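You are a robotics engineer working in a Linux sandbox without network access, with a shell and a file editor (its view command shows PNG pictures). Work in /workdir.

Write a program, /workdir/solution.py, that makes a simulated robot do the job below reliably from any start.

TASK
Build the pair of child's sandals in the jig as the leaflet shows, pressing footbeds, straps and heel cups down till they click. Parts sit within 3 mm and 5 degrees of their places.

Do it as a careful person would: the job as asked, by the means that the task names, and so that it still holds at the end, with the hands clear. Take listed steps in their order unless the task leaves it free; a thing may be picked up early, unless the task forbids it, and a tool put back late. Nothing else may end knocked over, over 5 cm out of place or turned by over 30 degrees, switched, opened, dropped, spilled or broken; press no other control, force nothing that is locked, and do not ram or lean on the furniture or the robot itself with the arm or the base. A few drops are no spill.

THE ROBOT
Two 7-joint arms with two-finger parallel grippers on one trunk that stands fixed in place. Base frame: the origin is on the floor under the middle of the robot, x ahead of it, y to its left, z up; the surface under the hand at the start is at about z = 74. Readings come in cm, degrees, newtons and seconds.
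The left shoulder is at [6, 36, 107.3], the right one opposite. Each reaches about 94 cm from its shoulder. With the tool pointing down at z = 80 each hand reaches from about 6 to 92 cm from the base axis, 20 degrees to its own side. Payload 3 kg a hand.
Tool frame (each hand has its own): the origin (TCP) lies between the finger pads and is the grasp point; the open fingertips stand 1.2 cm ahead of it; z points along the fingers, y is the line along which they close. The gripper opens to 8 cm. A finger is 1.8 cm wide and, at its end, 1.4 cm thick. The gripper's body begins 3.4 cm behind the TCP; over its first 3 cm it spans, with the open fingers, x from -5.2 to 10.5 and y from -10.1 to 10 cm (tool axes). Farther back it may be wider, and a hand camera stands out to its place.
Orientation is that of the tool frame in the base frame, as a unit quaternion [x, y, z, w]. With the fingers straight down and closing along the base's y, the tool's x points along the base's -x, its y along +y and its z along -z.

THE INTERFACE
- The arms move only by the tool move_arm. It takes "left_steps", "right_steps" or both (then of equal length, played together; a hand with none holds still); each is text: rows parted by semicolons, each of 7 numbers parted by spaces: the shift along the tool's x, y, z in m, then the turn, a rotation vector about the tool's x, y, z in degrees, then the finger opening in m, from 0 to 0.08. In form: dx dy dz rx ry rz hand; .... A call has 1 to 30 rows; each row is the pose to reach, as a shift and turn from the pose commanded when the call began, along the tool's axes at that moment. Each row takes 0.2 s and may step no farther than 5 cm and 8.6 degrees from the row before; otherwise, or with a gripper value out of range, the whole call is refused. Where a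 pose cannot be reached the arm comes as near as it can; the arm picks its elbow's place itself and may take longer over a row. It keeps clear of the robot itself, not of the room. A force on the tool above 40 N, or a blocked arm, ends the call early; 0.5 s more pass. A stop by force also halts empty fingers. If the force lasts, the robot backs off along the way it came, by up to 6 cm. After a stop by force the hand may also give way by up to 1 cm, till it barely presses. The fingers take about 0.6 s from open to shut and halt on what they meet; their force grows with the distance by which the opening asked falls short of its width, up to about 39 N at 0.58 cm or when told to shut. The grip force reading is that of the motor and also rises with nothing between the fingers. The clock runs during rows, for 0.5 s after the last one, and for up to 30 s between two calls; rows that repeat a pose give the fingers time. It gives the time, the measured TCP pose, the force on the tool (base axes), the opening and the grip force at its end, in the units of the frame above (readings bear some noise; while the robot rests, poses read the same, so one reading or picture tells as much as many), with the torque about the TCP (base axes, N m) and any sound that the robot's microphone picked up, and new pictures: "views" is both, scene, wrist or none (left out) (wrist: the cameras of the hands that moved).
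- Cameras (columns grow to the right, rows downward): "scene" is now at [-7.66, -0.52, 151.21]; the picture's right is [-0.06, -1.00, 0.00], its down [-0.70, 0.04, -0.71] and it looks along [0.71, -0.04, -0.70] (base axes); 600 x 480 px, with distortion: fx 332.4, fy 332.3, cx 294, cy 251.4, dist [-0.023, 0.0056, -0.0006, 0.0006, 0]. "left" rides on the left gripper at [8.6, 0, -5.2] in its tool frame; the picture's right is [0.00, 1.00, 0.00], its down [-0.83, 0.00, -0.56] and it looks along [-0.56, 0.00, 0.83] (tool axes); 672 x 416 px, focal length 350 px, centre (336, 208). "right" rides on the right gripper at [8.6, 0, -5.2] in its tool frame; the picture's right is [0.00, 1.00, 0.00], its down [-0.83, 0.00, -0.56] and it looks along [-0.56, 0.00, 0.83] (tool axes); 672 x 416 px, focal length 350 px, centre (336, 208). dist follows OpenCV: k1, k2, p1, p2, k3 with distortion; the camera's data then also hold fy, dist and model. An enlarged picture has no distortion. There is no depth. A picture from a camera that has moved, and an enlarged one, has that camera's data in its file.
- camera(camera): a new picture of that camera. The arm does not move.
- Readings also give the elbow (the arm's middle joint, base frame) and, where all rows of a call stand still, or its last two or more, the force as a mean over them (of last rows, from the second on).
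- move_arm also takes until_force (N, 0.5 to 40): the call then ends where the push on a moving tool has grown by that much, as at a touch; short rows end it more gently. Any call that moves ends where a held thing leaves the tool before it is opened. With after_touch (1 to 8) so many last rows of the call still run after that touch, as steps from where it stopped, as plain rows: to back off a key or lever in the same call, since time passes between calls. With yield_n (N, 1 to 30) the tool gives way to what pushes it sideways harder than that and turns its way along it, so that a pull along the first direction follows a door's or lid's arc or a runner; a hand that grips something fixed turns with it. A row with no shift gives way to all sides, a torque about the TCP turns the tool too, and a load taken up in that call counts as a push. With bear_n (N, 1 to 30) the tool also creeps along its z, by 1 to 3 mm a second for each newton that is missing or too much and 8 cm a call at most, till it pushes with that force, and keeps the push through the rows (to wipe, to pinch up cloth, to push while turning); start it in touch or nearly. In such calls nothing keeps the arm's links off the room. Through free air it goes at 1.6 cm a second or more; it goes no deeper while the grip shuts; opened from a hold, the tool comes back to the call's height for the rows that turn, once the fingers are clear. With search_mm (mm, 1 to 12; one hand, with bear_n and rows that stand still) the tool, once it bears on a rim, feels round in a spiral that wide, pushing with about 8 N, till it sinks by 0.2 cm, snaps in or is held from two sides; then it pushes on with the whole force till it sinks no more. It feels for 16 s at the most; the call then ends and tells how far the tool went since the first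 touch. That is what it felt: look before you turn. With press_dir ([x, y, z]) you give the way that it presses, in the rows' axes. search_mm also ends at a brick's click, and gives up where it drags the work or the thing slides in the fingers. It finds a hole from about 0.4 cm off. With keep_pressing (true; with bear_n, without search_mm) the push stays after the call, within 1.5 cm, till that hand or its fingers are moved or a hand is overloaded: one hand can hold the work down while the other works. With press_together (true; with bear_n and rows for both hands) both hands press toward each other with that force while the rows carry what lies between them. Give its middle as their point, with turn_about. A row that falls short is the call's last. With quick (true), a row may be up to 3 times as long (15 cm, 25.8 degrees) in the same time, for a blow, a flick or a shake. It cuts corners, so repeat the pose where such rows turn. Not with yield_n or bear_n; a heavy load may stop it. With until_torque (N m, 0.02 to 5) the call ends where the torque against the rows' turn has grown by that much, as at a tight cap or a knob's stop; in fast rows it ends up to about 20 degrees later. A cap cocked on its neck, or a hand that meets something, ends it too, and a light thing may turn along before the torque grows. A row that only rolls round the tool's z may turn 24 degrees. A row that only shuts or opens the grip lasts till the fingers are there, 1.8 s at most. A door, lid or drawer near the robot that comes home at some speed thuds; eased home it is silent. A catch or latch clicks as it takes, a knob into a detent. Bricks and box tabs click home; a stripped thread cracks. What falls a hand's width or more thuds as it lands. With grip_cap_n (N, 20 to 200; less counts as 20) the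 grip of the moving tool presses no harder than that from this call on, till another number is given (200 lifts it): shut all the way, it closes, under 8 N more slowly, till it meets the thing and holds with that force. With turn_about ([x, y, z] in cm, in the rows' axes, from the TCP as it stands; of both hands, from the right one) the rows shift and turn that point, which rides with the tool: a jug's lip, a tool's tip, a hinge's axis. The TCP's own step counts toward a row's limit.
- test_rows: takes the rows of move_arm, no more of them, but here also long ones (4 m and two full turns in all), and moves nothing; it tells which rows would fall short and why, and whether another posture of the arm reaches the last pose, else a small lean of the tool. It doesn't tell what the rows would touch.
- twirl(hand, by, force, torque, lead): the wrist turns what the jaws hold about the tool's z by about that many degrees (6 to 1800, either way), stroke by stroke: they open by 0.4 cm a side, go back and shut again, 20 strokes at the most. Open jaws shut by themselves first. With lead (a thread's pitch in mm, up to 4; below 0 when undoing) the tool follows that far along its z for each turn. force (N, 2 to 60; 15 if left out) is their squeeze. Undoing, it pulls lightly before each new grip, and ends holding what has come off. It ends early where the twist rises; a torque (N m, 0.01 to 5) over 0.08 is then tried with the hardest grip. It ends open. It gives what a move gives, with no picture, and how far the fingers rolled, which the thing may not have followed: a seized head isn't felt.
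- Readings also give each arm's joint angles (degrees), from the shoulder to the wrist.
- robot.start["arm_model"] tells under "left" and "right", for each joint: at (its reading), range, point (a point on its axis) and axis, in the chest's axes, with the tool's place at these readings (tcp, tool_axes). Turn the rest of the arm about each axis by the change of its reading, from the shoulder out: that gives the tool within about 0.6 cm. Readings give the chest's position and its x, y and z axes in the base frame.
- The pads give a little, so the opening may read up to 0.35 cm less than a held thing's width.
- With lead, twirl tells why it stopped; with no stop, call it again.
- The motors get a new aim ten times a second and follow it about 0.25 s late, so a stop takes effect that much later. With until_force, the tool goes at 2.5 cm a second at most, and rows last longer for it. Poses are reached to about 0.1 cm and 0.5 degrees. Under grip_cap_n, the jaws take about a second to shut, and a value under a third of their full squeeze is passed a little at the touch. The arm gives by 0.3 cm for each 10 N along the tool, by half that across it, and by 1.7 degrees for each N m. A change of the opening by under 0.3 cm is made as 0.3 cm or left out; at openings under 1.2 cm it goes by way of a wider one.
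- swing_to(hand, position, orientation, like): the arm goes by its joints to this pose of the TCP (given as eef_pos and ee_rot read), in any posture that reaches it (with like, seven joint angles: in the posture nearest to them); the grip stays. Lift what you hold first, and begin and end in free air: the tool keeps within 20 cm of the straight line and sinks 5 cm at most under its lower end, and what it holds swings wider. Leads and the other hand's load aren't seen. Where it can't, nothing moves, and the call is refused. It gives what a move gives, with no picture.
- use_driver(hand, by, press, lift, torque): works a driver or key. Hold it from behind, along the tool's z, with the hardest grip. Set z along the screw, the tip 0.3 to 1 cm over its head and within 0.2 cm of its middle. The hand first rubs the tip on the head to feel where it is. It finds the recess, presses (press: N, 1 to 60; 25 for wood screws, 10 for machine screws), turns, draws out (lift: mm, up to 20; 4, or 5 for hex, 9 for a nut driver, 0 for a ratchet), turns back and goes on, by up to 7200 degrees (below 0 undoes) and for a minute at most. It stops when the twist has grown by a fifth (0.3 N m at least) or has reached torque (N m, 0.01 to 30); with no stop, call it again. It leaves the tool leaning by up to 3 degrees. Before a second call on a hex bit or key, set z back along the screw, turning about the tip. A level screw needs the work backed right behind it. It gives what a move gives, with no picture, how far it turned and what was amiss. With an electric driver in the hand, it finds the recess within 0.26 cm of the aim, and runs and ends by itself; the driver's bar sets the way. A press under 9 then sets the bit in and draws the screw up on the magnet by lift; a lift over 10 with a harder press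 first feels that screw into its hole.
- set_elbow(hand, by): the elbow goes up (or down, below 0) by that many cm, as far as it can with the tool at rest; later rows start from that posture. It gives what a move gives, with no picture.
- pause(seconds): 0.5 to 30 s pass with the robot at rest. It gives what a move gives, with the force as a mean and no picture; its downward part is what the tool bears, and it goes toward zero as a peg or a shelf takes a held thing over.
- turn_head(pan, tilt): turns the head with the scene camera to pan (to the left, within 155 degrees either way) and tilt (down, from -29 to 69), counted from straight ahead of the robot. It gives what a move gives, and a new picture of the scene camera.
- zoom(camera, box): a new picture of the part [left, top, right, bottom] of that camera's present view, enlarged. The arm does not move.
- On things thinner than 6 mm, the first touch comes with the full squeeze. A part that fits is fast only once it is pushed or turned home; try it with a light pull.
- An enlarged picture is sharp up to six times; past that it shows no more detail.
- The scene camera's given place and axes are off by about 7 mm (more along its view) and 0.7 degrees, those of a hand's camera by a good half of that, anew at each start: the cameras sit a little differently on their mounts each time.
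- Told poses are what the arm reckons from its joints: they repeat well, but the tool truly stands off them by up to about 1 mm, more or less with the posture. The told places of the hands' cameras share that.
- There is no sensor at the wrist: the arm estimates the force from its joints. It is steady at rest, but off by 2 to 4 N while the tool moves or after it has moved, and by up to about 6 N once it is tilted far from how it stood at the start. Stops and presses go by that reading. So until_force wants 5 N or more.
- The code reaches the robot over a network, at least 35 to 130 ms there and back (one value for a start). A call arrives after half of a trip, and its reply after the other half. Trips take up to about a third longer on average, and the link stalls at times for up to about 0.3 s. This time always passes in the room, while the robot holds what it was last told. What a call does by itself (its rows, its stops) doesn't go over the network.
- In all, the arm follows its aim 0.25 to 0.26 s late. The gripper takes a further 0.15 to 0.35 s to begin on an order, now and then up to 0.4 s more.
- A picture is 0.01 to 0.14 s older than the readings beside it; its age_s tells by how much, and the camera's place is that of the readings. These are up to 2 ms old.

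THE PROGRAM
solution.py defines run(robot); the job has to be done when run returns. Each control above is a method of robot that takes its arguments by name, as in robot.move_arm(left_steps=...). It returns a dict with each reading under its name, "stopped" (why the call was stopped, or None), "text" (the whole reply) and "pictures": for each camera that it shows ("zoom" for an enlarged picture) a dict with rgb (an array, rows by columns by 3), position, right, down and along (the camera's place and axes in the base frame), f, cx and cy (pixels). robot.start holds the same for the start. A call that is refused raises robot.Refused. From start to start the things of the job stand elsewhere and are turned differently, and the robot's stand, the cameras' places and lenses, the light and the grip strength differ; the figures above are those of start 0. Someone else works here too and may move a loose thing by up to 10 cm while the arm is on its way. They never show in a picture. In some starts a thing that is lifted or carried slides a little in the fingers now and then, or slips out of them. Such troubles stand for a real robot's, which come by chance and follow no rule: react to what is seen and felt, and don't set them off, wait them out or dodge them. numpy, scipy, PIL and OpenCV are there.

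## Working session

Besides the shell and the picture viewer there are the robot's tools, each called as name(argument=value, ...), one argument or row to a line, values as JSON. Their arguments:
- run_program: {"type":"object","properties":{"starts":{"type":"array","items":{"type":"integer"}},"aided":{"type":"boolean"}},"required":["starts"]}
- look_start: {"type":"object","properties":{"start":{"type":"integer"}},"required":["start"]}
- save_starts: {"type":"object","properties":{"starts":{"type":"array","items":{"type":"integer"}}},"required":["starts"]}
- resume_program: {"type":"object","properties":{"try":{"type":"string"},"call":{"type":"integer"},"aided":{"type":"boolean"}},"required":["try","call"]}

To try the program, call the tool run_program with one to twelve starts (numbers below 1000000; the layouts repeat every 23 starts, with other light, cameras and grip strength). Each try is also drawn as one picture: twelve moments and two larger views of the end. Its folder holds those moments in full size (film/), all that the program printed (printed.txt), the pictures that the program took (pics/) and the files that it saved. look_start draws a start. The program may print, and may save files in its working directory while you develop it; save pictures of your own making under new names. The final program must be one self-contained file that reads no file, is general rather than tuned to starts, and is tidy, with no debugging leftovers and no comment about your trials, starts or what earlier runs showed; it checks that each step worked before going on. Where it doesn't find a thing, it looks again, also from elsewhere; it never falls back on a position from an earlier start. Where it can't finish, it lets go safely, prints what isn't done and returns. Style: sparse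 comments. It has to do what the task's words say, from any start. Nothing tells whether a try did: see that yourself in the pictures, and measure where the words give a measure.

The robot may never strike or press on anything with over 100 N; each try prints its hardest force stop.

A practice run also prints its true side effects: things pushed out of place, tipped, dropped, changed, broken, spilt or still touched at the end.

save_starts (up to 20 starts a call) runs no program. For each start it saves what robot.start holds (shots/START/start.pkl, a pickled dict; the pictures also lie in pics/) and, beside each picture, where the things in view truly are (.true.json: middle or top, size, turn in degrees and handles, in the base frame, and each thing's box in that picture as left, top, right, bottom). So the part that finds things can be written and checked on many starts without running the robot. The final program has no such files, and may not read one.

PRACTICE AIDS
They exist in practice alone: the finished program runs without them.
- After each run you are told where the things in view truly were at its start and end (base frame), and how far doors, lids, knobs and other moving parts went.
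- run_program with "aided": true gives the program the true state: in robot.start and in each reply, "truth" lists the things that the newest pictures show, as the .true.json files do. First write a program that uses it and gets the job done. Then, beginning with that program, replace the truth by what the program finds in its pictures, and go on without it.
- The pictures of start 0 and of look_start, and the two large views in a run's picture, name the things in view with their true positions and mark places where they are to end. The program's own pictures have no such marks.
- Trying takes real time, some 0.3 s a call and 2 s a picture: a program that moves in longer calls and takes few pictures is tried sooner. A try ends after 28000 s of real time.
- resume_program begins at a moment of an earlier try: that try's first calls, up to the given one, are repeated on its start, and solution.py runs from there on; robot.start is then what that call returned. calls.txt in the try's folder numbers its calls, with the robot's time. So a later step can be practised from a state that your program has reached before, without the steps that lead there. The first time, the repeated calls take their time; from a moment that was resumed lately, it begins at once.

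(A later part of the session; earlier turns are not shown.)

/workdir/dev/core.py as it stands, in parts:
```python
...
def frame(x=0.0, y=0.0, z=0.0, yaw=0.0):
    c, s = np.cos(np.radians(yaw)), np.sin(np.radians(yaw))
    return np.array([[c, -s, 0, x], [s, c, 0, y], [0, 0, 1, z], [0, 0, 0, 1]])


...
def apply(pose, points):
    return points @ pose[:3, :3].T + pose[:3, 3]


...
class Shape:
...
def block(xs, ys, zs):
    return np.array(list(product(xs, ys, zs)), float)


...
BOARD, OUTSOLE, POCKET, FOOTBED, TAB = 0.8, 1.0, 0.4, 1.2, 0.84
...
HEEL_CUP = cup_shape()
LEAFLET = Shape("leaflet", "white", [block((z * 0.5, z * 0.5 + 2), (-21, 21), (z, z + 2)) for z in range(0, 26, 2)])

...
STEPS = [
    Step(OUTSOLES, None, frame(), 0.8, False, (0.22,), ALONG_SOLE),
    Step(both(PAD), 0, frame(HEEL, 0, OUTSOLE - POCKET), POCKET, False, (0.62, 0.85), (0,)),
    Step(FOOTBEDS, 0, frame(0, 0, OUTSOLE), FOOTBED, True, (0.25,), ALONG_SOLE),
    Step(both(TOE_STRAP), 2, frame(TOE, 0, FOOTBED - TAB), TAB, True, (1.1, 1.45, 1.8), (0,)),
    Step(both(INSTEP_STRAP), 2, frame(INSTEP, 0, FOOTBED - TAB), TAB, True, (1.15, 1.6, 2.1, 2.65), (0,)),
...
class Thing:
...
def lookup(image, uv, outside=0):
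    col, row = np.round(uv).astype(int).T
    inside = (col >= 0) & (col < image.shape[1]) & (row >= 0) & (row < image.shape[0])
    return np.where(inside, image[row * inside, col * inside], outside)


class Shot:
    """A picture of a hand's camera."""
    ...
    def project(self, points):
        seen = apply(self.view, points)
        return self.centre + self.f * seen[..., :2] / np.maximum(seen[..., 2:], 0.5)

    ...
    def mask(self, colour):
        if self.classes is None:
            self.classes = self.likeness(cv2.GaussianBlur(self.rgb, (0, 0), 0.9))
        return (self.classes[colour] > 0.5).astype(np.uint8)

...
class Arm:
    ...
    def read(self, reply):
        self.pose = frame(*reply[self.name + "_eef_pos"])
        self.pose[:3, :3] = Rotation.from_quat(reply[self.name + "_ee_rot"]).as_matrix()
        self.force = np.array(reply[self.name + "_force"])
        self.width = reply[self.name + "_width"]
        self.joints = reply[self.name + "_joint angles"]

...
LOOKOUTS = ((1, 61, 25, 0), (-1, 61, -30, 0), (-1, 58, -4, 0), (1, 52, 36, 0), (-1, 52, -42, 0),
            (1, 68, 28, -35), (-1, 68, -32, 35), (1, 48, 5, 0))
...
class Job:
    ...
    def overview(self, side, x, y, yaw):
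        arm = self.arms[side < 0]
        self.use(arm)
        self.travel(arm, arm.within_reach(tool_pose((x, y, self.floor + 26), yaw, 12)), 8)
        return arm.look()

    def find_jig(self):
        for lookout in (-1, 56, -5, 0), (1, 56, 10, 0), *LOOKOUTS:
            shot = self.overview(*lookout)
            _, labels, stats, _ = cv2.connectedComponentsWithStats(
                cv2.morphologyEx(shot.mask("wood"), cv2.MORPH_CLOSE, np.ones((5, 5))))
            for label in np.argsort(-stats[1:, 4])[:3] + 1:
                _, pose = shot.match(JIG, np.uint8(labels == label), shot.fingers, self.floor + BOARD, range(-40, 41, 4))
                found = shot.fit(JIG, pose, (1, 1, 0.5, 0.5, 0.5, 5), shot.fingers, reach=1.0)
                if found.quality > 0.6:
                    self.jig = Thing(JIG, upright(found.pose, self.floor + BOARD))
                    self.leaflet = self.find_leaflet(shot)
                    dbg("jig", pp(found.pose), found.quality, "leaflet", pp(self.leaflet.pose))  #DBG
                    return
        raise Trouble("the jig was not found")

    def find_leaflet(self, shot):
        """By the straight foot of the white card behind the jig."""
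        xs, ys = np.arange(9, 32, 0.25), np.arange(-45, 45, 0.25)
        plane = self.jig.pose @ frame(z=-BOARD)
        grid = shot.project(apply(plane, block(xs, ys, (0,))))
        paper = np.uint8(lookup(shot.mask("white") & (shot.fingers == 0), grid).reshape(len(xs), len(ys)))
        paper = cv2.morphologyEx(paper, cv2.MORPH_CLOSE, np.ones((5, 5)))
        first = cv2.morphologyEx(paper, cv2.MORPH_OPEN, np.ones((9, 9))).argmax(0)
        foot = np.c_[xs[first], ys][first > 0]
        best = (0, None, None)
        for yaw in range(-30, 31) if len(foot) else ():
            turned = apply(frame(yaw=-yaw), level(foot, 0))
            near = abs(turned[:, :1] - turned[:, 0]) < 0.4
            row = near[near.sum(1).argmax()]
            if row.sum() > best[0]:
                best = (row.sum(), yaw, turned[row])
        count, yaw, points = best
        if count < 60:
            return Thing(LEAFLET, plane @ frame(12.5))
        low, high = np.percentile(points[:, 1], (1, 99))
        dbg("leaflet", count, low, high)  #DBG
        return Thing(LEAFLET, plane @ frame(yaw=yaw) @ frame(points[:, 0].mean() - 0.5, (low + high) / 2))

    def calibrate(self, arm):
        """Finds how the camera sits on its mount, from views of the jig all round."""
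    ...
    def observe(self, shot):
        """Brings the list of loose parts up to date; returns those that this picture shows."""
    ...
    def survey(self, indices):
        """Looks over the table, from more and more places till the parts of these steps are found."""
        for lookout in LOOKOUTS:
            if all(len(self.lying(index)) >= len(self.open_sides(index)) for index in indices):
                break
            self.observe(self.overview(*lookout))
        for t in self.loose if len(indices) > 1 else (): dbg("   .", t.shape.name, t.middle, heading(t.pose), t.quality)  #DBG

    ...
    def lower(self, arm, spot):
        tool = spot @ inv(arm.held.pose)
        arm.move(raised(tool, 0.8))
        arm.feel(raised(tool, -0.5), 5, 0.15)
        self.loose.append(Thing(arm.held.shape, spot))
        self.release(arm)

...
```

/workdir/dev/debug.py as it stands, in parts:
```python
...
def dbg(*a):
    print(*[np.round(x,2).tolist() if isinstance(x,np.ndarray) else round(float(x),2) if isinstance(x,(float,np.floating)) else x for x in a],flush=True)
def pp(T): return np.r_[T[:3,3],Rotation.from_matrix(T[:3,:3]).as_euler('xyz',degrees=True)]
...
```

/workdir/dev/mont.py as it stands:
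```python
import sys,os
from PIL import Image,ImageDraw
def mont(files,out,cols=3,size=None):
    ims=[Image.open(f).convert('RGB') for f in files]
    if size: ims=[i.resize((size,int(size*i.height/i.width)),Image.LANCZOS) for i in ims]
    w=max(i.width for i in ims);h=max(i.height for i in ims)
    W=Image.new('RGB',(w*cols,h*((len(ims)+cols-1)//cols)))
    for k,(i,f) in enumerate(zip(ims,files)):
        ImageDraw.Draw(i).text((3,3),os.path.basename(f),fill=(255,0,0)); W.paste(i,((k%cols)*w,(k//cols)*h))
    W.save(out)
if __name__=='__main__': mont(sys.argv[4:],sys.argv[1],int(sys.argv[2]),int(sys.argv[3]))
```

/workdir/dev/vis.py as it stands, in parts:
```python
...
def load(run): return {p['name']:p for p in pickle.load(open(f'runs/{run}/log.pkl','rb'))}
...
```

```bash
cd /workdir && sed -n 800,1250p dev/core.py
```

```text
        return Thing(LEAFLET, plane @ frame(yaw=yaw) @ frame(points[:, 0].mean() - 0.5, (low + high) / 2))

    def calibrate(self, arm):
        """Finds how the camera sits on its mount, from views of the jig all round."""
        self.use(arm)
        views = []
        for tilt, spin, distance, aside in ((10, 0, 29, 13), (10, 0, 29, -11), (0, 0, 20, 0), (12, 90, 24, 0),
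                                            (12, 180, 21, 4), (28, 180, 26, -5)):
            tool = tool_pose((0, 0, 0), heading(self.jig.pose), tilt, -arm.side * spin)
            aimed = apply(tool @ CAMERA, np.array([0, -0.08, 1]) * distance) - [0, aside * arm.side, 0]
            try:
                self.travel(arm, arm.within_reach(frame(*self.jig.pose[:3, 3] - aimed) @ tool), 8)
            except self.troubles:
                continue
            shot = arm.look(self.jig.points)
            found = shot.fit(JIG, self.jig.pose, (2, 2, 2, 2, 2, 3), shot.fingers, reach=1.2)
            found = shot.fit(JIG, found.pose, (2, 2, 2, 2, 2, 3), shot.fingers, reach=0.3)
            if found.quality < 0.85: dbg("  view", pp(found.pose), found.quality)  #DBG
            if found.quality > 0.55:
                doubt = inv(found.information)[:6, :6] + np.diag([0.03] * 3 + [0.04] * 3) ** 2
                views.append((shot.told, shot.view @ found.pose, np.linalg.cholesky(inv(doubt)).T))
        if len(views) < 3:
            raise Trouble("the %s camera did not see the jig well" % arm.name)

        def misses(x):
            seen = [weight @ untwist(inv(frame(*x[6:])) @ told @ twist(x[:6]) @ jig) for told, jig, weight in views]
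            return np.r_[np.concatenate(seen), x[:6] / 0.4, (x[8] - self.floor - BOARD) / 0.15]

        start = np.r_[np.zeros(6), self.jig.pose[:3, 3], heading(self.jig.pose)]
        x = least_squares(misses, start, loss="soft_l1", f_scale=2).x
        arm.mount, self.jig.pose = twist(x[:6]), frame(*x[6:])
        dbg("calibrated", arm.name, len(views), x, np.std(misses(x)))  #DBG
        return x[8] - BOARD

    def open_sides(self, index):
        return [side for side in FEET if (index, side) not in self.placed]

    def lying(self, index):
        return [thing for thing in self.loose if thing.shape in KINDS[index]]

    def observe(self, shot):
        """Brings the list of loose parts up to date; returns those that this picture shows."""
        hidden = shot.hidden([self.leaflet, *self.placed.values()])
        seen = []
        for index, step in enumerate(STEPS):
            sides = self.open_sides(index)
            if not sides:
                continue
            shapes = list(dict.fromkeys(step.shapes[side] for side in sides))
            fresh = sorted(shot.detect(shapes, hidden, self.floor), key=lambda thing: -thing.quality)
            old = self.lying(index)
            self.loose = [thing for thing in self.loose if thing not in old]
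            keep = []
            for thing in fresh + old:
                if all(norm(thing.middle - other.middle) > 2 for other in keep):
                    share = 1 if thing in fresh else shot.shows(thing, hidden | shot.hidden(self.loose))
                    if share is None or share > 0.4:
                        keep.append(thing)
            self.loose += keep[:len(sides) + 1]
            seen += [thing for thing in self.loose if thing in fresh]
        return seen

    def survey(self, indices):
        """Looks over the table, from more and more places till the parts of these steps are found."""
        for lookout in LOOKOUTS:
            if all(len(self.lying(index)) >= len(self.open_sides(index)) for index in indices):
                break
            self.observe(self.overview(*lookout))
        for t in self.loose if len(indices) > 1 else (): dbg("   .", t.shape.name, t.middle, heading(t.pose), t.quality)  #DBG

    # ---- planning

    def seat(self, index, side):
        step = STEPS[index]
        if step.base is None:
            return self.jig.pose @ frame(0, side * SPACING)
        return self.placed[step.base, side].pose @ step.seat

    @staticmethod
    def grips(step, shape):
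        """Ways to hold a part: their cost, the tool's pose on the part and the part's width there."""
        ways = []
        for (rank, station), (height, tip) in product(enumerate(step.stations), enumerate(step.tips)):
            span = shape.points[abs(shape.points[:, 0] - station) < 0.9 + 0.3 * (shape.radius < 5), 1]
            if shape is PAD:
                span = np.array([-1.0, 1.0])
            for tilt, spin in product(range(-40, 41, 5), (0, 180)):
                lift = 0.9 * (np.cos(np.radians(tilt)) + abs(np.sin(np.radians(tilt))))
                grip = tool_pose((station, (span.max() + span.min()) / 2, tip + lift), 0, tilt, spin) @ frame(z=-0.3)
                ways.append((0.5 * rank + 1.5 * height ** 2 + (tilt / 10) ** 2, grip, np.ptp(span)))
        return sorted(ways, key=lambda way: way[0])

    def stance(self, arm, relief, poses, grip, width, opening):
        """The cheapest of these equal poses of a part to hold it at, and its cost."""
        best = (np.inf, None)
        for pose in poses:
            tool = pose @ grip
            cost = arm.strain(tool)
            if cost < best[0]:
                tips, body = apply(tool, finger_points(opening, width)), apply(tool, BODY)
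                if relief.gap(tips, 0.2) > 0.1 and relief.gap(body, 0.6) > 0.4:
                    cost += 3 * (relief.gap(tips, 0.6) < 0.1) + 3 * (relief.gap(body, 1.6) < 0.9)
                    cost += sum(4 for other, bad in self.shunned if other is arm and np.dot(apart(tool, bad), (1, 0.2)) < 1.9)
                    best = min(best, (cost + abs(arm.roll(tool)[0] + 60) / 200, pose), key=lambda b: b[0])
        return best

    def plan(self, step, shape, source, goal, relief):
        best = NO_PLAN
        sources, goals = ([pose @ turn for turn in shape.turns] for pose in (source, goal))
        for (cost, grip, width), arm, play in product(self.grips(step, shape), self.arms, (1.4, 0.6)):
            cost += 3 * (play < 1)
            if cost < best.cost:
                first, start = self.stance(arm, relief, sources, grip, width, width + play)
                if cost + first < best.cost:
                    second, end = self.stance(arm, relief, goals, grip, width, width + 0.6)
                    if cost + first + second < best.cost:
                        best = Plan(cost + first + second, arm, grip, width, width + play, start, end)
        return best

    def stopovers(self, shape, relief):
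        """Free places among the parts' first places, best those that both hands reach."""
        spots = []
        for x, y in product(np.arange(50, 82, 2.0), np.arange(-40, 41, 2.0)):
            pose = frame(x, y, self.floor, heading(self.jig.pose))
            if cv2.pointPolygonTest(self.field, (x, y), True) > shape.radius / 2 - 2:
                if relief.gap(apply(pose, level(shape.points[::3, :2], 0)), 2.4) > -0.1:
                    spots.append((max(arm.stretch(raised(pose, 2) @ DOWN) for arm in self.arms), x, y, pose))
        chosen = []
        for _, _, _, pose in sorted(spots, key=lambda spot: spot[:3]):
            if len(chosen) < 8 and all(apart(pose, other)[0] > 4.5 for other in chosen):
                chosen.append(pose)
        return chosen

    def route(self, index, side, thing, relief):
        """The cheapest way to the seat: its cost, its first leg and whether that leg is the only one."""
        step, goal = STEPS[index], self.seat(index, side)
        direct = self.plan(step, thing.shape, thing.pose, goal, relief)
        best = (direct.cost, direct, True)
        for spot in self.stopovers(thing.shape, relief) if direct.cost > 16 else ():
            first = self.plan(step, thing.shape, thing.pose, spot, relief)
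            if first.cost + 10 < best[0]:
                cost = first.cost + 10 + self.plan(step, thing.shape, spot, goal, relief).cost
                if cost < best[0]:
                    best = (cost, first, False)
        return best

    def choose(self, index):
        """The part and the foot to do next, so that the other one of the pair is not hemmed in."""
        step = STEPS[index]
        pairs = [(side, thing) for side in self.open_sides(index) for thing in self.lying(index)
                 if thing.shape is step.shapes[side]]
        best = (np.inf, None)
        for side, thing in pairs:
            cost, plan, direct = self.route(index, side, thing, self.relief(thing))
            seated = [Thing(thing.shape, self.seat(index, side))]
            if cost < best[0]:
                cost += min([self.route(index, -side, other, self.relief(other, seated))[0] for foot, other in pairs
                             if foot != side and other is not thing] + [100])
                best = min(best, (cost, (side, thing, plan, direct)), key=lambda b: b[0])
        if best[1] is None:
            raise Trouble("no %s can be reached" % step.shapes[self.open_sides(index)[0]].name)
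        return best[1]

    # ---- handling

    def pick(self, index, thing, plan):
        arm, shape = plan.arm, thing.shape

        def grasp_at(pose):
            if shape is PAD:
                return frame(*pose[:2, 3], self.floor, heading(plan.source)) @ plan.grip
            pose = min((pose @ turn for turn in shape.turns), key=lambda p: apart(p, plan.source)[1])
            return upright(pose, self.floor) @ plan.grip

        self.use(arm)
        self.travel(arm, raised(grasp_at(thing.pose), 10), 8)
        seen = [t for t in self.observe(arm.look()) if t.shape is shape and norm(t.middle - thing.middle) < 1.5]
        if not seen:
            self.loose = [other for other in self.loose if other is not thing]
            raise Trouble("the %s is not where it was" % shape.name)
        thing, hover = seen[0], max(3, shape.height)
        relief, grasp = self.relief(thing), grasp_at(thing.pose)
        if relief.gap(apply(grasp, finger_points(plan.opening, plan.width)), 0.1) < 0 or relief.gap(apply(grasp, BODY), 0.2) < 0:
            raise Trouble("the %s is hemmed in" % shape.name)
        arm.move(raised(grasp, hover), opening=plan.opening)
        shot = arm.look(around(thing.pose, shape.radius, 4, shape.height))
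        found = shot.fit(shape, upright(thing.pose, self.floor), RESTING, shot.fingers)
        dbg("pick", shape.name, arm.name, thing.quality, pp(found.pose), found.quality)  #DBG
        if found.quality < 0.55:
            self.observe(arm.look())
            raise Trouble("the %s has moved" % shape.name)
        thing.pose = found.pose
        grasp = grasp_at(found.pose)
        arm.move(raised(grasp, hover - 0.6))
        if arm.feel(grasp, 7, 0.4):
            raise Trouble("the fingers met something beside the %s" % shape.name)
        arm.grip(0)
        if not 0.3 < arm.width / plan.width < 1.1:
            arm.grip(plan.opening)
            raise Trouble("the fingers did not get the %s" % shape.name)
        self.loose.remove(thing)
        arm.held = held = Load(shape, inv(plan.grip), plan.width)
        shot, pivot = arm.look(thing.points), frame(*arm.pose[:3, 3], heading(arm.pose))
        found = shot.best_fit(shape, arm.pose @ held.pose, [frame(x) for x in (0, 0.6, -0.6)], 0.85,
                              (0.3, 0.1, 0.02, 0.2, 0.2, 1.5), shot.fingers, pivot, 0.4, (held.squeeze(arm), 0.02))
        dbg("  gripped", untwist(inv(arm.pose) @ found.pose @ plan.grip), found.quality, arm.width, found.squeeze - held.squeeze(arm))  #DBG
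        held.pose, held.quality, held.bias = inv(arm.pose) @ found.pose, found.quality, found.squeeze - held.squeeze(arm)
        arm.move(raised(grasp, 2.5), step=1.0)

    def check_grip(self, arm, shot):
        """Sees how the part sits in the fingers."""
        held = arm.held
        if arm.width < 0.3 * held.width:
            raise Trouble("the %s has slipped out" % held.shape.name)
        pose, squeeze = arm.pose @ held.pose, held.squeeze(arm)
        found = shot.fit(held.shape, pose, (0.02, 0.05, 0.02, 0.5, 0.3, 0.7), shot.fingers, arm.pose, 0.12, (squeeze, 0.015))
        dbg("  grip", untwist(inv(arm.pose) @ found.pose @ inv(held.pose)), found.quality, arm.width, found.squeeze - squeeze)  #DBG
        if found.quality < min(0.7, held.quality - 0.2):
            starts = [twist([x, 0, z, 0, turn, 0]) for turn in (0, 8, -8) for x, z in ((0, 0), (0, 0.6), (0.6, 0), (-0.6, 0))]
            other = shot.best_fit(held.shape, pose, starts, 0.85, (0.4, 0.05, 0.4, 1, 8, 1), shot.fingers, arm.pose, 0.45, (squeeze, 0.003))
            dbg("  SLID?", untwist(inv(arm.pose) @ other.pose @ inv(held.pose)), other.quality, other.quality > found.quality + 0.15)  #DBG
            if other.quality > found.quality + 0.15:
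                found = other
        if found.quality < 0.3:
            raise Trouble("the %s is not in the fingers as it should be" % held.shape.name)
        held.pose = inv(arm.pose) @ found.pose
        return Thing(held.shape, found.pose)

    def check_base(self, index, side, shot, others=()):
        """Sees where the part lies that takes this step's part."""
        key = (STEPS[index].base, side)
        base = self.placed.get(key, self.jig)
        above = [t for k, t in self.placed.items() if base is self.jig or k[0] > key[0]]
        found = shot.fit(base.shape, base.pose, (0.15, 0.15, 0.02, 0.05, 0.05, 0.5), shot.hidden([*above, *others]), reach=0.3)
        dbg("  base", base.shape.name, untwist(inv(base.pose) @ found.pose), found.quality)  #DBG
        if found.quality > 0.55:
            base.pose = upright(found.pose, base.pose[2, 3])

    def release(self, arm):
        arm.grip(arm.held.width + 0.6)
        arm.held = None
        arm.move(raised(arm.pose, 1.5), raised(arm.pose, 8), step=1.5)

    def set_down(self, arm, spot):
        self.travel(arm, raised(spot @ inv(arm.held.pose), 2))
        self.check_grip(arm, arm.look(apply(arm.pose, arm.held.points)))
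        self.lower(arm, spot)

    def lower(self, arm, spot):
        tool = spot @ inv(arm.held.pose)
        arm.move(raised(tool, 0.8))
        arm.feel(raised(tool, -0.5), 5, 0.15)
        self.loose.append(Thing(arm.held.shape, spot))
        self.release(arm)

    def insert(self, index, side, plan):
        arm, step, shape = plan.arm, STEPS[index], plan.arm.held.shape
        turn = inv(self.seat(index, side)) @ plan.goal

        def seated():
            return self.seat(index, side) @ turn @ inv(arm.held.pose)

        def inspect(base=True):
            shot = arm.look(np.vstack([apply(arm.pose, arm.held.points), around(self.seat(index, side), 3, 4, 1)]))
            held = self.check_grip(arm, shot)
            if base:
                self.check_base(index, side, shot, [held])

        def report(word):  #DBG
            dbg("  " + word, untwist(inv(self.seat(index, side)) @ arm.pose @ arm.held.pose @ inv(turn)), arm.force)  #DBG

        # A footbed would hide its outsole, so it waits beside it for the first look.
        covers = shape in KINDS[2]
        aside = self.jig.pose[:3, 1] * 6.5 * arm.side * covers
        self.travel(arm, frame(*aside) @ raised(seated(), step.depth + 2 + 1.5 * covers))
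        inspect()
        for nudge in 0, 0, 0.14, -0.14:
            self.descend(arm, raised(seated(), step.depth + 0.8))
            inspect(not covers)
            tool = frame(*self.jig.pose[:3, 0] * nudge) @ seated()
            arm.play([raised(tool, step.depth + 0.5)] * 2)
            tool = frame(*(tool[:2, 3] - arm.pose[:2, 3]) * 0.6) @ tool
            arm.play([raised(tool, step.depth + 0.2)] * 2)
            report("at")  #DBG
            clicks = arm.clicks
            arm.feel(raised(tool, -0.6), 8, 0.12)
            report("in")  #DBG
            if arm.pose[2, 3] - tool[2, 3] < step.depth * 0.55:
                for force in (18, 28, 36) if step.clicks else ():
                    if arm.clicks == clicks:
                        arm.feel(raised(tool, -2.4), force, 0.12)
                        report("pressed %d" % force)  #DBG
                self.placed[index, side] = Thing(shape, self.seat(index, side))
                self.release(arm)
                return arm.clicks > clicks
            dbg("  MISSED")  #DBG
        raise Trouble("the %s would not go in" % shape.name)

    @staticmethod
    def descend(arm, goal):
        arm.move(raised(goal, max(0, arm.aim[2, 3] - goal[2, 3])), goal, step=2.0)

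    def verify(self, arm, index, side):
        step, thing = STEPS[index], self.placed[index, side]
        shot = arm.look(around(thing.pose, thing.shape.radius + 1, 4, thing.shape.height))
        if index != 2:
            self.check_base(index, side, shot)
        seat = self.seat(index, side)
        shape = thing.shape if thing.shape.faces else thing.shape.above(step.depth)
        found = shot.fit(shape, seat, (0.15, 0.15, 0.15, 1, 1, 2), shot.fingers, reach=0.35)
        dbg("verify", thing.shape.name, side, untwist(inv(seat) @ found.pose), found.quality)  #DBG
        thing.pose = seat
        if found.quality > 0.55 and shape.faces:
            thing.pose = upright(found.pose, seat[2, 3])

    def recover(self):
        """Empties the hands and lifts them."""
        for arm in self.arms:
            if arm.held and arm.width > 0.3 * arm.held.width:
                relief, shape = self.relief(), arm.held.shape
                grip = inv(arm.held.pose)
                arm.move(raised(arm.pose, 3), step=1.5)
                spots = [spot @ turn for spot in self.stopovers(shape, relief) for turn in shape.turns]
                _, spot = self.stance(arm, relief, spots, grip, arm.held.width, arm.held.width + 0.6)
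                if spot is not None:
                    self.travel(arm, raised(spot @ grip, 2))
                    self.lower(arm, spot)
            arm.held = None
            if arm.pose[2, 3] < self.floor + 12:
                arm.move(frame(z=self.floor + 13 - arm.pose[2, 3]) @ arm.pose, step=1.5)

    def advance(self, index):
        self.survey([index])
        side, thing, plan, direct = self.choose(index)
        dbg("PLAN", thing.shape.name, side, plan.cost, direct, plan.arm.name, pp(plan.grip)[[0, 2, 4, 5]], plan.opening, _n[0])  #DBG
        try:
            self.pick(index, thing, plan)
            if not direct:
                return self.set_down(plan.arm, plan.goal)
            clicked = self.insert(index, side, plan)
        except self.troubles:
            self.shunned.append((plan.arm, plan.source @ plan.grip))
            raise
        if STEPS[index].clicks and not clicked: dbg("  NO CLICK")  #DBG
        self.verify(plan.arm, index, side)

    def run(self):
        self.find_jig()
        self.floor = np.mean([self.calibrate(arm) for arm in self.arms[::-1]])
        self.jig.pose = upright(self.jig.pose, self.floor + BOARD)
        self.survey(range(len(STEPS)))
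        self.field = cv2.convexHull(np.vstack([t.points[:, :2] for t in [self.jig, *self.loose]]).astype(np.float32))
        for index in range(len(STEPS)):
            failures = 0
            while self.open_sides(index):
                try:
                    self.advance(index)
                except self.troubles as trouble:
                    dbg("TROUBLE", trouble, _n[0])  #DBG
                    failures += 1
                    self.recover()
                    if failures > 5:
                        raise
        for arm in self.arms:
            self.park(arm)


def run(robot):
    Job(robot).run()
```

```bash
cd /workdir && cat dev/t_plan.py dev/t_detect.py dev/debug.py dev/replay.py dev/build.py; python3 - <<'E'
import json
for s in (0,1,8,12):
    t=json.load(open(f'shots/{s}/pics/000_scene.true.json'))
    th = t if isinstance(t,list) else t.get('things',t)
    for x in th:
        if 'leaf' in str(x).lower() or 'jig' in str(x).lower(): print(s,x)
E
```

```text
"""plans every layout offline from the true poses; optional jitter of one part"""
import sys,os,pickle,json,time,types; sys.path.insert(0,'/workdir/dev')
import numpy as np,replay
g=replay.module(); globals().update({k:v for k,v in g.items() if not k.startswith('__')}); os.makedirs('/tmp/rp',exist_ok=True); os.chdir('/tmp/rp')
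names=['outsole','pad','footbed','toe','instep','cup']
def setup(s):
    st=pickle.load(open(f'/workdir/shots/{s}/start.pkl','rb'));rb=types.SimpleNamespace(start=st,Refused=KeyError)
    job=Job(rb); T={}
    for c in ('scene','left','right'):
        for o in json.load(open(f'/workdir/shots/{s}/pics/000_{c}.true.json'))['things']: T[(o['name'],tuple(o['centre']))]=o
    for o in T.values():
        for i,n in enumerate(names):
            if n in o['name']:
                sh=STEPS[i].shapes[-1 if 'right' in o['name'] else 1]
                job.loose.append(Thing(sh,frame(*o['centre'][:2],74,o['yaw']+90)@frame(*-sh.middle[:2])))
    best=None
    for arm in job.arms:
        shot=Shot(st['pictures'][arm.name],arm)
        _,labels,stats,_=cv2.connectedComponentsWithStats(cv2.morphologyEx(shot.mask("wood"),cv2.MORPH_CLOSE,np.ones((5,5))))
        for label in np.argsort(-stats[1:,4])[:3]+1:
            _,pose=shot.match(JIG,np.uint8(labels==label),shot.fingers,74.8,range(-20,21,4))
            f=shot.fit(JIG,pose,(1,1,.5,.5,.5,5),shot.fingers,reach=1.)
            if abs(f.pose[1,3])<25 and (best is None or f.quality>best[0].quality): best=(f,shot)
    job.jig=Thing(JIG,upright(best[0].pose,74.8)); job.leaflet=job.find_leaflet(best[1])
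    job.field=cv2.convexHull(np.vstack([t.points[:,:2] for t in [job.jig,*job.loose]]).astype(np.float32))
    return job
def simulate(job):
    out=[]
    for i in range(6):
        for _ in range(6):
            if not job.open_sides(i): break
            try: side,thing,plan,direct=job.choose(i)
            except Trouble as e:
                out.append('FAIL '+str(e)+str([t.middle.round() for t in job.lying(i)]))
                for side in job.open_sides(i): job.placed[i,side]=Thing(STEPS[i].shapes[side],job.seat(i,side))
                job.loose=[t for t in job.loose if t not in job.lying(i)]; break
            out.append('%s%s%.0f%s'%(names[i][:2],plan.arm.name[0].upper(),plan.cost,'' if direct else '>'))
            job.loose.remove(thing)
            if direct: job.placed[i,side]=Thing(thing.shape,job.seat(i,side))
            else: job.loose.append(Thing(thing.shape,plan.goal))
    return out
if __name__=='__main__':
  g['dbg']=lambda *a:None
  for s in map(int,sys.argv[1:]):
    job=setup(s); t0=time.time(); out=simulate(job)
    print(s,pp(job.jig.pose)[[0,1,5]].round(),(inv(job.jig.pose)@job.leaflet.pose)[:2,3].round(),'%.0fs'%(time.time()-t0),*out,flush=True)
import sys,os,pickle,json,time,types; sys.path.insert(0,'/workdir/dev')
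import numpy as np,replay
g=replay.module(); os.system('rm -rf /tmp/rp; mkdir -p /tmp/rp'); os.chdir('/tmp/rp')
names=['outsole','pad','footbed','toe','instep','cup']
for s in map(int,sys.argv[1:]):
    st=pickle.load(open(f'/workdir/shots/{s}/start.pkl','rb'));rb=types.SimpleNamespace(start=st)
    for side,h in((1,'left'),(-1,'right')):
        g['_n'][0]=s*2+(side<0);arm=g['Arm'](rb,side);shot=g['Shot'](st['pictures'][h],arm)
        tr=[o for o in json.load(open(f'/workdir/shots/{s}/pics/000_{h}.true.json'))['things'] if 'box' in o and 'size' in o];t0=time.time();out=[]
        for n,k in zip(names,g['KINDS']):
            T=[o for o in tr if n in o['name']];D=shot.detect(k,shot.fingers,74.)
            for t in D:
                o=min(T,key=lambda o:np.linalg.norm(t.middle-o['centre']),default=None)
                if o is None or np.linalg.norm(t.middle-o['centre'])>2: out.append('FALSE %s %s %.2f'%(n,t.middle.round(),t.quality));continue
                T.remove(o);dy=(g['heading'](t.pose)-o['yaw']-90+90*(len(t.shape.turns)==2)+180*(len(t.shape.turns)!=2))%(180 if len(t.shape.turns)==2 else 360)-(90 if len(t.shape.turns)==2 else 180)
                out.append('%s %.2f'%(n[:3],t.quality)+(' YAW%d'%dy if abs(dy)>5 and n!='pad' else '')+(' FOOT' if 'foot' in o['name'] and t.shape.name.split()[0] not in o['name'] else ''))
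            out+=['MISS %s %s'%(n,o['box']) for o in T if o['box'][3]<318 and min(o['box'])>2 and o['box'][2]<670]
        print(s,h,'%.1fs'%(time.time()-t0),arm.cast.round(2),'; '.join(out))
import os,pickle,time,traceback
_n=[0]
OVER=os.environ.get('OVER','1')=='1'
def dbg(*a):
    print(*[np.round(x,2).tolist() if isinstance(x,np.ndarray) else round(float(x),2) if isinstance(x,(float,np.floating)) else x for x in a],flush=True)
def pp(T): return np.r_[T[:3,3],Rotation.from_matrix(T[:3,:3]).as_euler('xyz',degrees=True)]
def overlay(shot,shape,uv,good,quality):
    if not OVER: return
    if not hasattr(shot,'_im'): shot._im=shot.rgb.astype('u1').copy(); shot._k=0
    for p,g in zip(uv,good): cv2.circle(shot._im,tuple(int(v) for v in np.round(p*8)),6,(0,255,0) if g else (255,0,0),-1,cv2.LINE_AA,3)
    shot._k+=1
    cv2.putText(shot._im,'%s %.2f'%(shape.name,quality),(4,14+14*shot._k),0,.45,(255,255,0),1,cv2.LINE_AA)
    os.makedirs('dbg',exist_ok=True); cv2.imwrite('dbg/%03d.jpg'%shot._id,shot._im[...,::-1],[1,88])
_init=Shot.__init__
def _i(s,*a,**k): _init(s,*a,**k); s._id=_n[0]
Shot.__init__=_i
class Rec:
    def __init__(s,r): s._r=r; s.start=r.start; s.Refused=r.Refused; s.log=[('start',{},s._slim(r.start))]
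    def _slim(s,r):
        r=dict(r); r['pictures']={k:{**p,'rgb':cv2.imencode('.png',p['rgb'])[1]} for k,p in r.get('pictures',{}).items()}; return r
    def __getattr__(s,name):
        def call(**k):
            r=getattr(s._r,name)(**k); _n[0]+=1; s.log.append((name,k,s._slim(r)))
            extra=[l for l in r['text'].split('\n') if name=='move_arm' and not l.startswith(('left','right','chest','head','clock'))]
            if extra: print('     [%d]'%_n[0],' | '.join(extra).replace('the force on the tool changed by as much as was asked; the commanded pose now lies on the row\'s line, as far along as the tool got','force')[:200])
            return r
        return call
_run=run
def run(robot):
    rec=Rec(robot); t=time.process_time()
    try: _run(rec)
    finally:
        if OVER and not os.environ.get('REPLAY'): pickle.dump(rec.log,open('rec.pkl','wb'))
        print('cpu %.0f calls %d'%(time.process_time()-t,_n[0]))
"""replay.py RUN : runs the current core.py against a recorded run (as long as the calls match)"""
import sys,os,pickle,cv2
os.environ['REPLAY']='1'
def module():
    g={'__name__':'sol'}; exec(compile(open('/workdir/dev/core.py').read()+'\n'+open('/workdir/dev/debug.py').read(),'/workdir/dev/core.py','exec'),g); return g
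def record(run):
    log=pickle.load(open(f'/workdir/runs/{run}/rec.pkl','rb'))
    for _,_,r in log:
        for p in r['pictures'].values(): p['rgb']=cv2.imdecode(p['rgb'],1)
    return log
class End(BaseException): pass
class Fake:
    class Refused(Exception): pass
    def __init__(s,log,stop=10**9): s.log=log; s.i=0; s.start=log[0][2]; s.stop=stop
    def __getattr__(s,name):
        def call(**k):
            s.i+=1
            if s.i>=min(len(s.log),s.stop) or s.log[s.i][0]!=name: raise End('diverged/ended at %d: %s'%(s.i,name))
            return s.log[s.i][2]
        return call
if __name__=='__main__':
    g=module(); f=Fake(record(sys.argv[1]),int(sys.argv[2]) if len(sys.argv)>2 else 10**9)
    os.system('rm -rf /tmp/rp; mkdir -p /tmp/rp'); os.chdir('/tmp/rp')
    try: g['run'](f)
    except End as e: print(e)
import sys,re
src=open('/workdir/dev/core.py').read()
if 'final' in sys.argv:
    src=''.join(l for l in src.splitlines(True) if not l.rstrip().endswith('#DBG'))
else:
    src+='\n'+open('/workdir/dev/debug.py').read()
    for a in sys.argv[1:]: src+='\n'+open(a).read()
compile(src,'solution.py','exec')
open('/workdir/solution.py','w').write(src)
```

View /workdir/start0/pics/000_scene.png

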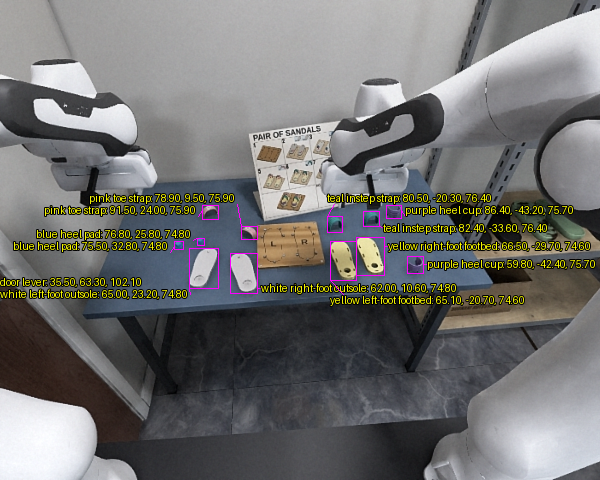

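```bash
cd /workdir && ls runs/009_start12 runs/009_start12/pics | head -40; grep -ril leaflet runs/009_start12 shots/12 shots/1 | head; python3 - <<'E'
import json
t=json.load(open('/workdir/shots/1/pics/000_scene.true.json'))
print(t.keys())
for o in t['things']: print(o)
E
```

```text
runs/009_start12:
calls.txt
dbg
film
film.png
pics
printed.txt
rec.pkl
solution.py

runs/009_start12/pics:
000_left.json
000_left.png
000_right.json
000_right.png
000_scene.json
000_scene.png
003_right.json
003_right.png
006_zoom.json
006_zoom.png
008_zoom.json
008_zoom.png
010_zoom.json
010_zoom.png
013_zoom.json
013_zoom.png
015_zoom.json
015_zoom.png
018_zoom.json
018_zoom.png
022_zoom.json
022_zoom.png
024_zoom.json
024_zoom.png
026_zoom.json
026_zoom.png
029_zoom.json
029_zoom.png
031_zoom.json
runs/009_start12/solution.py
runs/009_start12/printed.txt
dict_keys(['time_s', 'things'])
{'name': 'white left-foot outsole', 'centre': [70.6, 20.2, 74.8], 'size': [6.4, 16.1, 1.6], 'yaw': -80.0, 'tilt': 0, 'foot_top_z': [74.0, 75.6], 'box': [226, 251, 241, 279]}
{'name': 'blue heel pad', 'centre': [81.4, 28.5, 74.8], 'size': [2.6, 2.6, 1.6], 'yaw': -78.0, 'tilt': 0, 'foot_top_z': [74.0, 75.6]}
{'name': 'white right-foot outsole', 'centre': [69.2, 9.4, 74.8], 'size': [6.4, 16.1, 1.6], 'yaw': -87.0, 'tilt': 0, 'foot_top_z': [74.0, 75.6], 'box': [251, 251, 266, 280]}
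{'name': 'blue heel pad', 'centre': [68.7, 31.3, 74.8], 'size': [2.6, 2.6, 1.6], 'yaw': -66.0, 'tilt': 0, 'foot_top_z': [74.0, 75.6], 'box': [204, 266, 210, 272]}
{'name': 'yellow left-foot footbed', 'centre': [70.3, -24.0, 74.6], 'size': [6.4, 16.1, 1.2], 'yaw': -88.0, 'tilt': 0, 'foot_top_z': [74.0, 75.2], 'box': [326, 246, 344, 274]}
{'name': 'pink toe strap', 'centre': [82.5, 18.0, 75.9], 'size': [5.3, 2.3, 3.8], 'yaw': -87.0, 'tilt': 0, 'foot_top_z': [74.0, 77.7], 'box': [236, 239, 247, 247]}
{'name': 'teal instep strap', 'centre': [87.0, -25.0, 76.4], 'size': [4.8, 2.3, 4.8], 'yaw': -104.0, 'tilt': 0, 'foot_top_z': [74.0, 78.7], 'box': [325, 227, 335, 238]}
{'name': 'purple heel cup', 'centre': [70.2, -46.9, 75.7], 'size': [4.5, 3.0, 3.4], 'yaw': -99.0, 'tilt': 0, 'foot_top_z': [74.0, 77.4], 'box': [379, 250, 391, 259]}
{'name': 'yellow right-foot footbed', 'centre': [69.4, -35.2, 74.6], 'size': [6.4, 16.1, 1.2], 'yaw': -77.0, 'tilt': 0, 'foot_top_z': [74.0, 75.2], 'box': [348, 246, 373, 273]}
{'name': 'pink toe strap', 'centre': [80.5, 8.4, 75.9], 'size': [5.3, 2.3, 3.8], 'yaw': -98.0, 'tilt': 0, 'foot_top_z': [74.0, 77.7], 'box': [255, 241, 267, 249]}
{'name': 'teal instep strap', 'centre': [89.0, -34.4, 76.4], 'size': [4.8, 2.3, 4.8], 'yaw': -93.0, 'tilt': 0, 'foot_top_z': [74.0, 78.7], 'box': [343, 224, 354, 233]}
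{'name': 'purple heel cup', 'centre': [76.5, -46.0, 75.7], 'size': [4.5, 3.0, 3.4], 'yaw': -121.0, 'tilt': 0, 'foot_top_z': [74.0, 77.4], 'box': [374, 239, 385, 250]}
{'name': 'door lever', 'centre': [37.6, 60.7, 102.1], 'handles': [[34.6, 52.9, 102.2]], 'moves': 'turns', 'axis': [0.0, -1.0, 0.0], 'pivot': [41.6, 58.7, 102.0], 'now': -0.0, 'shut_open': [0.0, 40.0], 'box': [55, 271, 87, 313]}
```

```bash
cd /workdir && python3 dev/mont.py /tmp/m.png 3 670 shots/1/pics/000_scene.png shots/1/pics/000_left.png shots/1/pics/000_right.png shots/8/pics/000_scene.png shots/8/pics/000_left.png shots/8/pics/000_right.png
```

```text
(no output)
```

View /tmp/m.png

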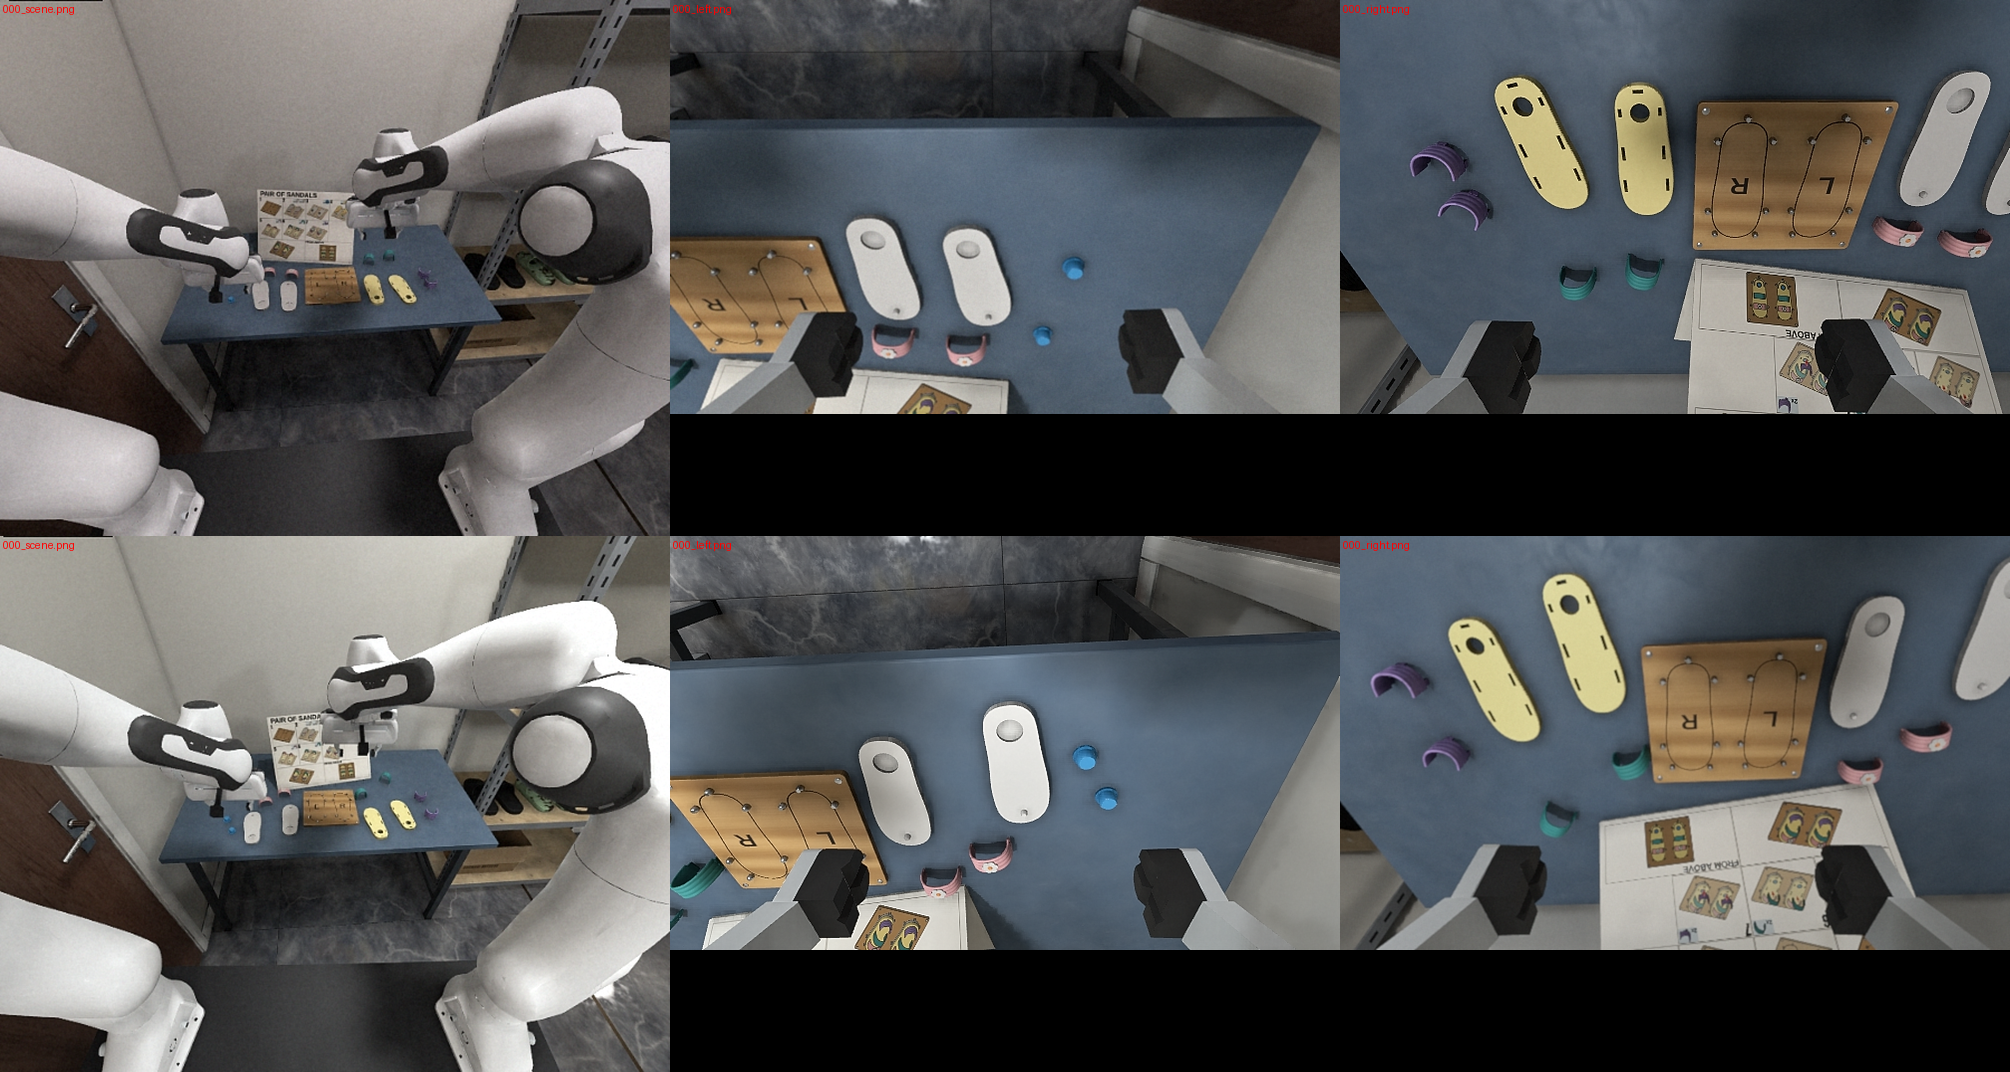

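```bash
cd /workdir && python3 - <<'E'
import re
s=open('dev/core.py').read()
s=s.replace('''LEAFLET = Shape("leaflet", "white", [block((z * 0.5, z * 0.5 + 2), (-21, 21), (z, z + 2)) for z in range(0, 26, 2)])''',
'''LEAFLET = Shape("leaflet", "white", [block((z / 2, 19.3 - z / 5), (-21, 21), (z, z + 0.5)) for z in np.arange(0, 26.5, 0.5)])''')
a=s.index('    def find_leaflet(self, shot):'); b=s.index('    def calibrate(self, arm):')
s=s[:a]+'''    def find_leaflet(self, shots):
        """By the straight foot of the white card behind the jig."""
        plane = self.jig.pose @ frame(z=-BOARD)
        xs, ys = np.arange(7, 32, 0.25), np.arange(-48, 48, 0.25)
        foot = np.zeros((10, 184), np.float32)
        foot[5:, 8:-8] = 1
        masks = [np.float32(shot.mask("white") * 2.0 - 1) * (shot.fingers == 0) for shot in shots]
        best = (200, plane @ frame(11.5))
        for yaw in range(-25, 26):
            grid = apply(plane @ frame(yaw=yaw), block(xs, ys, (0,)))
            votes = sum(lookup(mask, shot.project(grid)) for mask, shot in zip(masks, shots))
            votes = np.float32(np.sign(votes)).reshape(len(xs), len(ys))
            score = cv2.matchTemplate(votes, foot, cv2.TM_CCORR)
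            score -= cv2.matchTemplate(np.float32(votes > 0), 1 - foot, cv2.TM_CCORR)
            _, top, _, (col, row) = cv2.minMaxLoc(score)
            if top > best[0]:
                best = (top, plane @ frame(yaw=yaw) @ frame(xs[row] + 1.1, ys[col] + 22.9))
        dbg("leaflet", best[0], pp(best[1]), apply(best[1], np.array([9.65, 0, 0])))  #DBG
        self.leaflet = Thing(LEAFLET, best[1])

'''+s[b:]
s=s.replace('''                    self.leaflet = self.find_leaflet(shot)
                    dbg("jig", pp(found.pose), found.quality, "leaflet", pp(self.leaflet.pose))  #DBG
                    return
''','''                    dbg("jig", pp(found.pose), found.quality)  #DBG
                    return self.find_leaflet([shot])
''')
s=s.replace('''        self.survey(range(len(STEPS)))
        self.field''','''        shots = [self.overview(*lookout) for lookout in LOOKOUTS[:3]]
        self.find_leaflet(shots)
        for shot in shots:
            self.observe(shot)
        self.survey(range(len(STEPS)))
        self.field''')
s=s.replace("product(range(-40, 41, 5), (0, 180))","product(range(-50, 51, 5), (0, 180))")
open('dev/core.py','w').write(s)
t=open('dev/t_plan.py').read()
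t=t.replace("job.leaflet=job.find_leaflet(best[1])","job.find_leaflet([Shot(st['pictures'][a.name],a) for a in job.arms])")
open('dev/t_plan.py','w').write(t)
E
(OVER=0 python3 dev/t_plan.py 1 8 0 2 3 4 5 6 7 9 10 11 > /tmp/p1.txt &  OVER=0 python3 dev/t_plan.py 12 13 14 16 17 18 19 20 21 22 > /tmp/p2.txt; wait); cat /tmp/p1.txt /tmp/p2.txt
```

```text
1 [75. -8.  0.] [15. 11.] 6s ouL1 ouR1 paL0 paL2 foR7 foR1 toL5 toL2> toR1 inR16 inR6 cuR1 cuR1
8 [75. -4.  2.] [15.  0.] 6s ouL1 ouR7 paL0 paL1 foR1 foR1 toL3 toL1> toR1 inR31 inR13 cuR1 cuR1
0 [74. -4.  1.] [ 17. -13.] 3s ouL1 ouR1 paL0 paL0 foR1 foR1 toL7 toL23 inR1 inR5 cuR1 cuR4
2 [75. -1.  5.] [16. -9.] 2s ouL1 ouR2 paL0 paL0 foR2 foR1 toL12 toL2 inR3 inR3 cuR1 cuR1
3 [75.  3.  6.] [16.  4.] 1s ouL1 ouL2 paL0 paL0 foR8 foR1 toL1 toL6 inR13 inR5 cuR1 cuR1
4 [75. -6. -0.] [16.  7.] 3s ouL1 ouR1 paL0 paL1 foR5 foR1 toL4 toL1> toR1 inR10 inR1 cuR1 cuR1
5 [73. -5.  1.] [15.  5.] 2s ouL1 ouR2 paL0 paL0 foR1 foR1 toL2 toL12 inR4 inR1 cuR1 cuR6
6 [74. -2.  4.] [20. -4.] 2s ouL1 ouR1 paL0 paL0 foR1 foR1 toL1 toL10 inR1 inR2 cuR1 cuR1
7 [ 75. -10.  -4.] [14. -3.] 4s ouL2 ouR2 paL0 paL3 foR1 foR1 toL23 toL3> toR1 inR4 inR3 cuR1 cuR1
9 [ 75. -12.  -3.] [15.  4.] 4s ouR2 ouR1 paL0 paL5 foR1 foR1 toL15 toL1> toR1 inR6 inR1 cuR1 cuR1
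10 [76. -1.  4.] [14. -2.] 2s ouL1 ouR3 paL0 paL1 foR4 foR1 toL2 toL14 inR7 inR1 cuR1 cuR1
11 [76. -7. -0.] [15.  4.] 4s ouL5 ouR1 paL0 paL3 foR2 foR1 toL6 toL2> toR1 inR3 inR1 cuR1 cuR1
12 [75.  1.  4.] [15. 10.] 3s ouL1 ouR2 paL0 paL1 foR2 foR1 toL1 toL9 inR2 inR19 cuR1 cuR1
13 [74. -9. -3.] [17.  6.] 4s ouL1 ouR2 paL0 paL2 foR1 foR1 toL8 toL2> toR1 inR1 inR5 cuR1 cuR1
14 [75. -9. -2.] [17.  5.] 3s ouL2 ouR1 paL0 paL2 foR2 foR1 toL9 toL2> toR1 inR1 inR2 cuR1 cuR2
16 [ 73. -10.  -3.] [17.  8.] 3s ouL1 ouR1 paL0 paR0 foR2 foR1 toL5 toL2> toR1 inR1 inR1 cuR1 cuR1
17 [76. -3.  2.] [20. -2.] 3s ouL1 ouR3 paL0 paL1 foR2 foR1 toL26 toL3 inR2 inR4 cuR1 cuR1
18 [ 74. -14.  -7.] [18.  2.] 3s ouL2 ouR1 paL0 paR0 foR2 foR1 toL15 toL5> toR1 inR1 inR1 cuR1 cuR1
19 [ 76. -13.  -4.] [13.  5.] 7s ouR2 ouR11> ouR1 paL1 paL7 foR1 foR1 toL15 toL1> toR1 inR5 inR1 cuR1 cuR12
20 [74. -3.  2.] [13. 10.] 2s ouL1 ouR1 paL0 paL0 foR1 foR1 toL2 toL11 inR10 inR5 cuR1 cuR1
21 [75. -2.  4.] [16. -2.] 2s ouL1 ouR2 paL0 paL0 foR2 foR1 toL12 toL2 inR3 inR9 cuR1 cuR1
22 [75.  3.  6.] [18. -1.] 3s ouL1 ouL12 paL0 paL0 foR2 foR1 toL4 toL12 inR20 inR3 cuR1 cuR1
```

```bash
cd /workdir && python3 dev/build.py
```

```text
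(no output)
```

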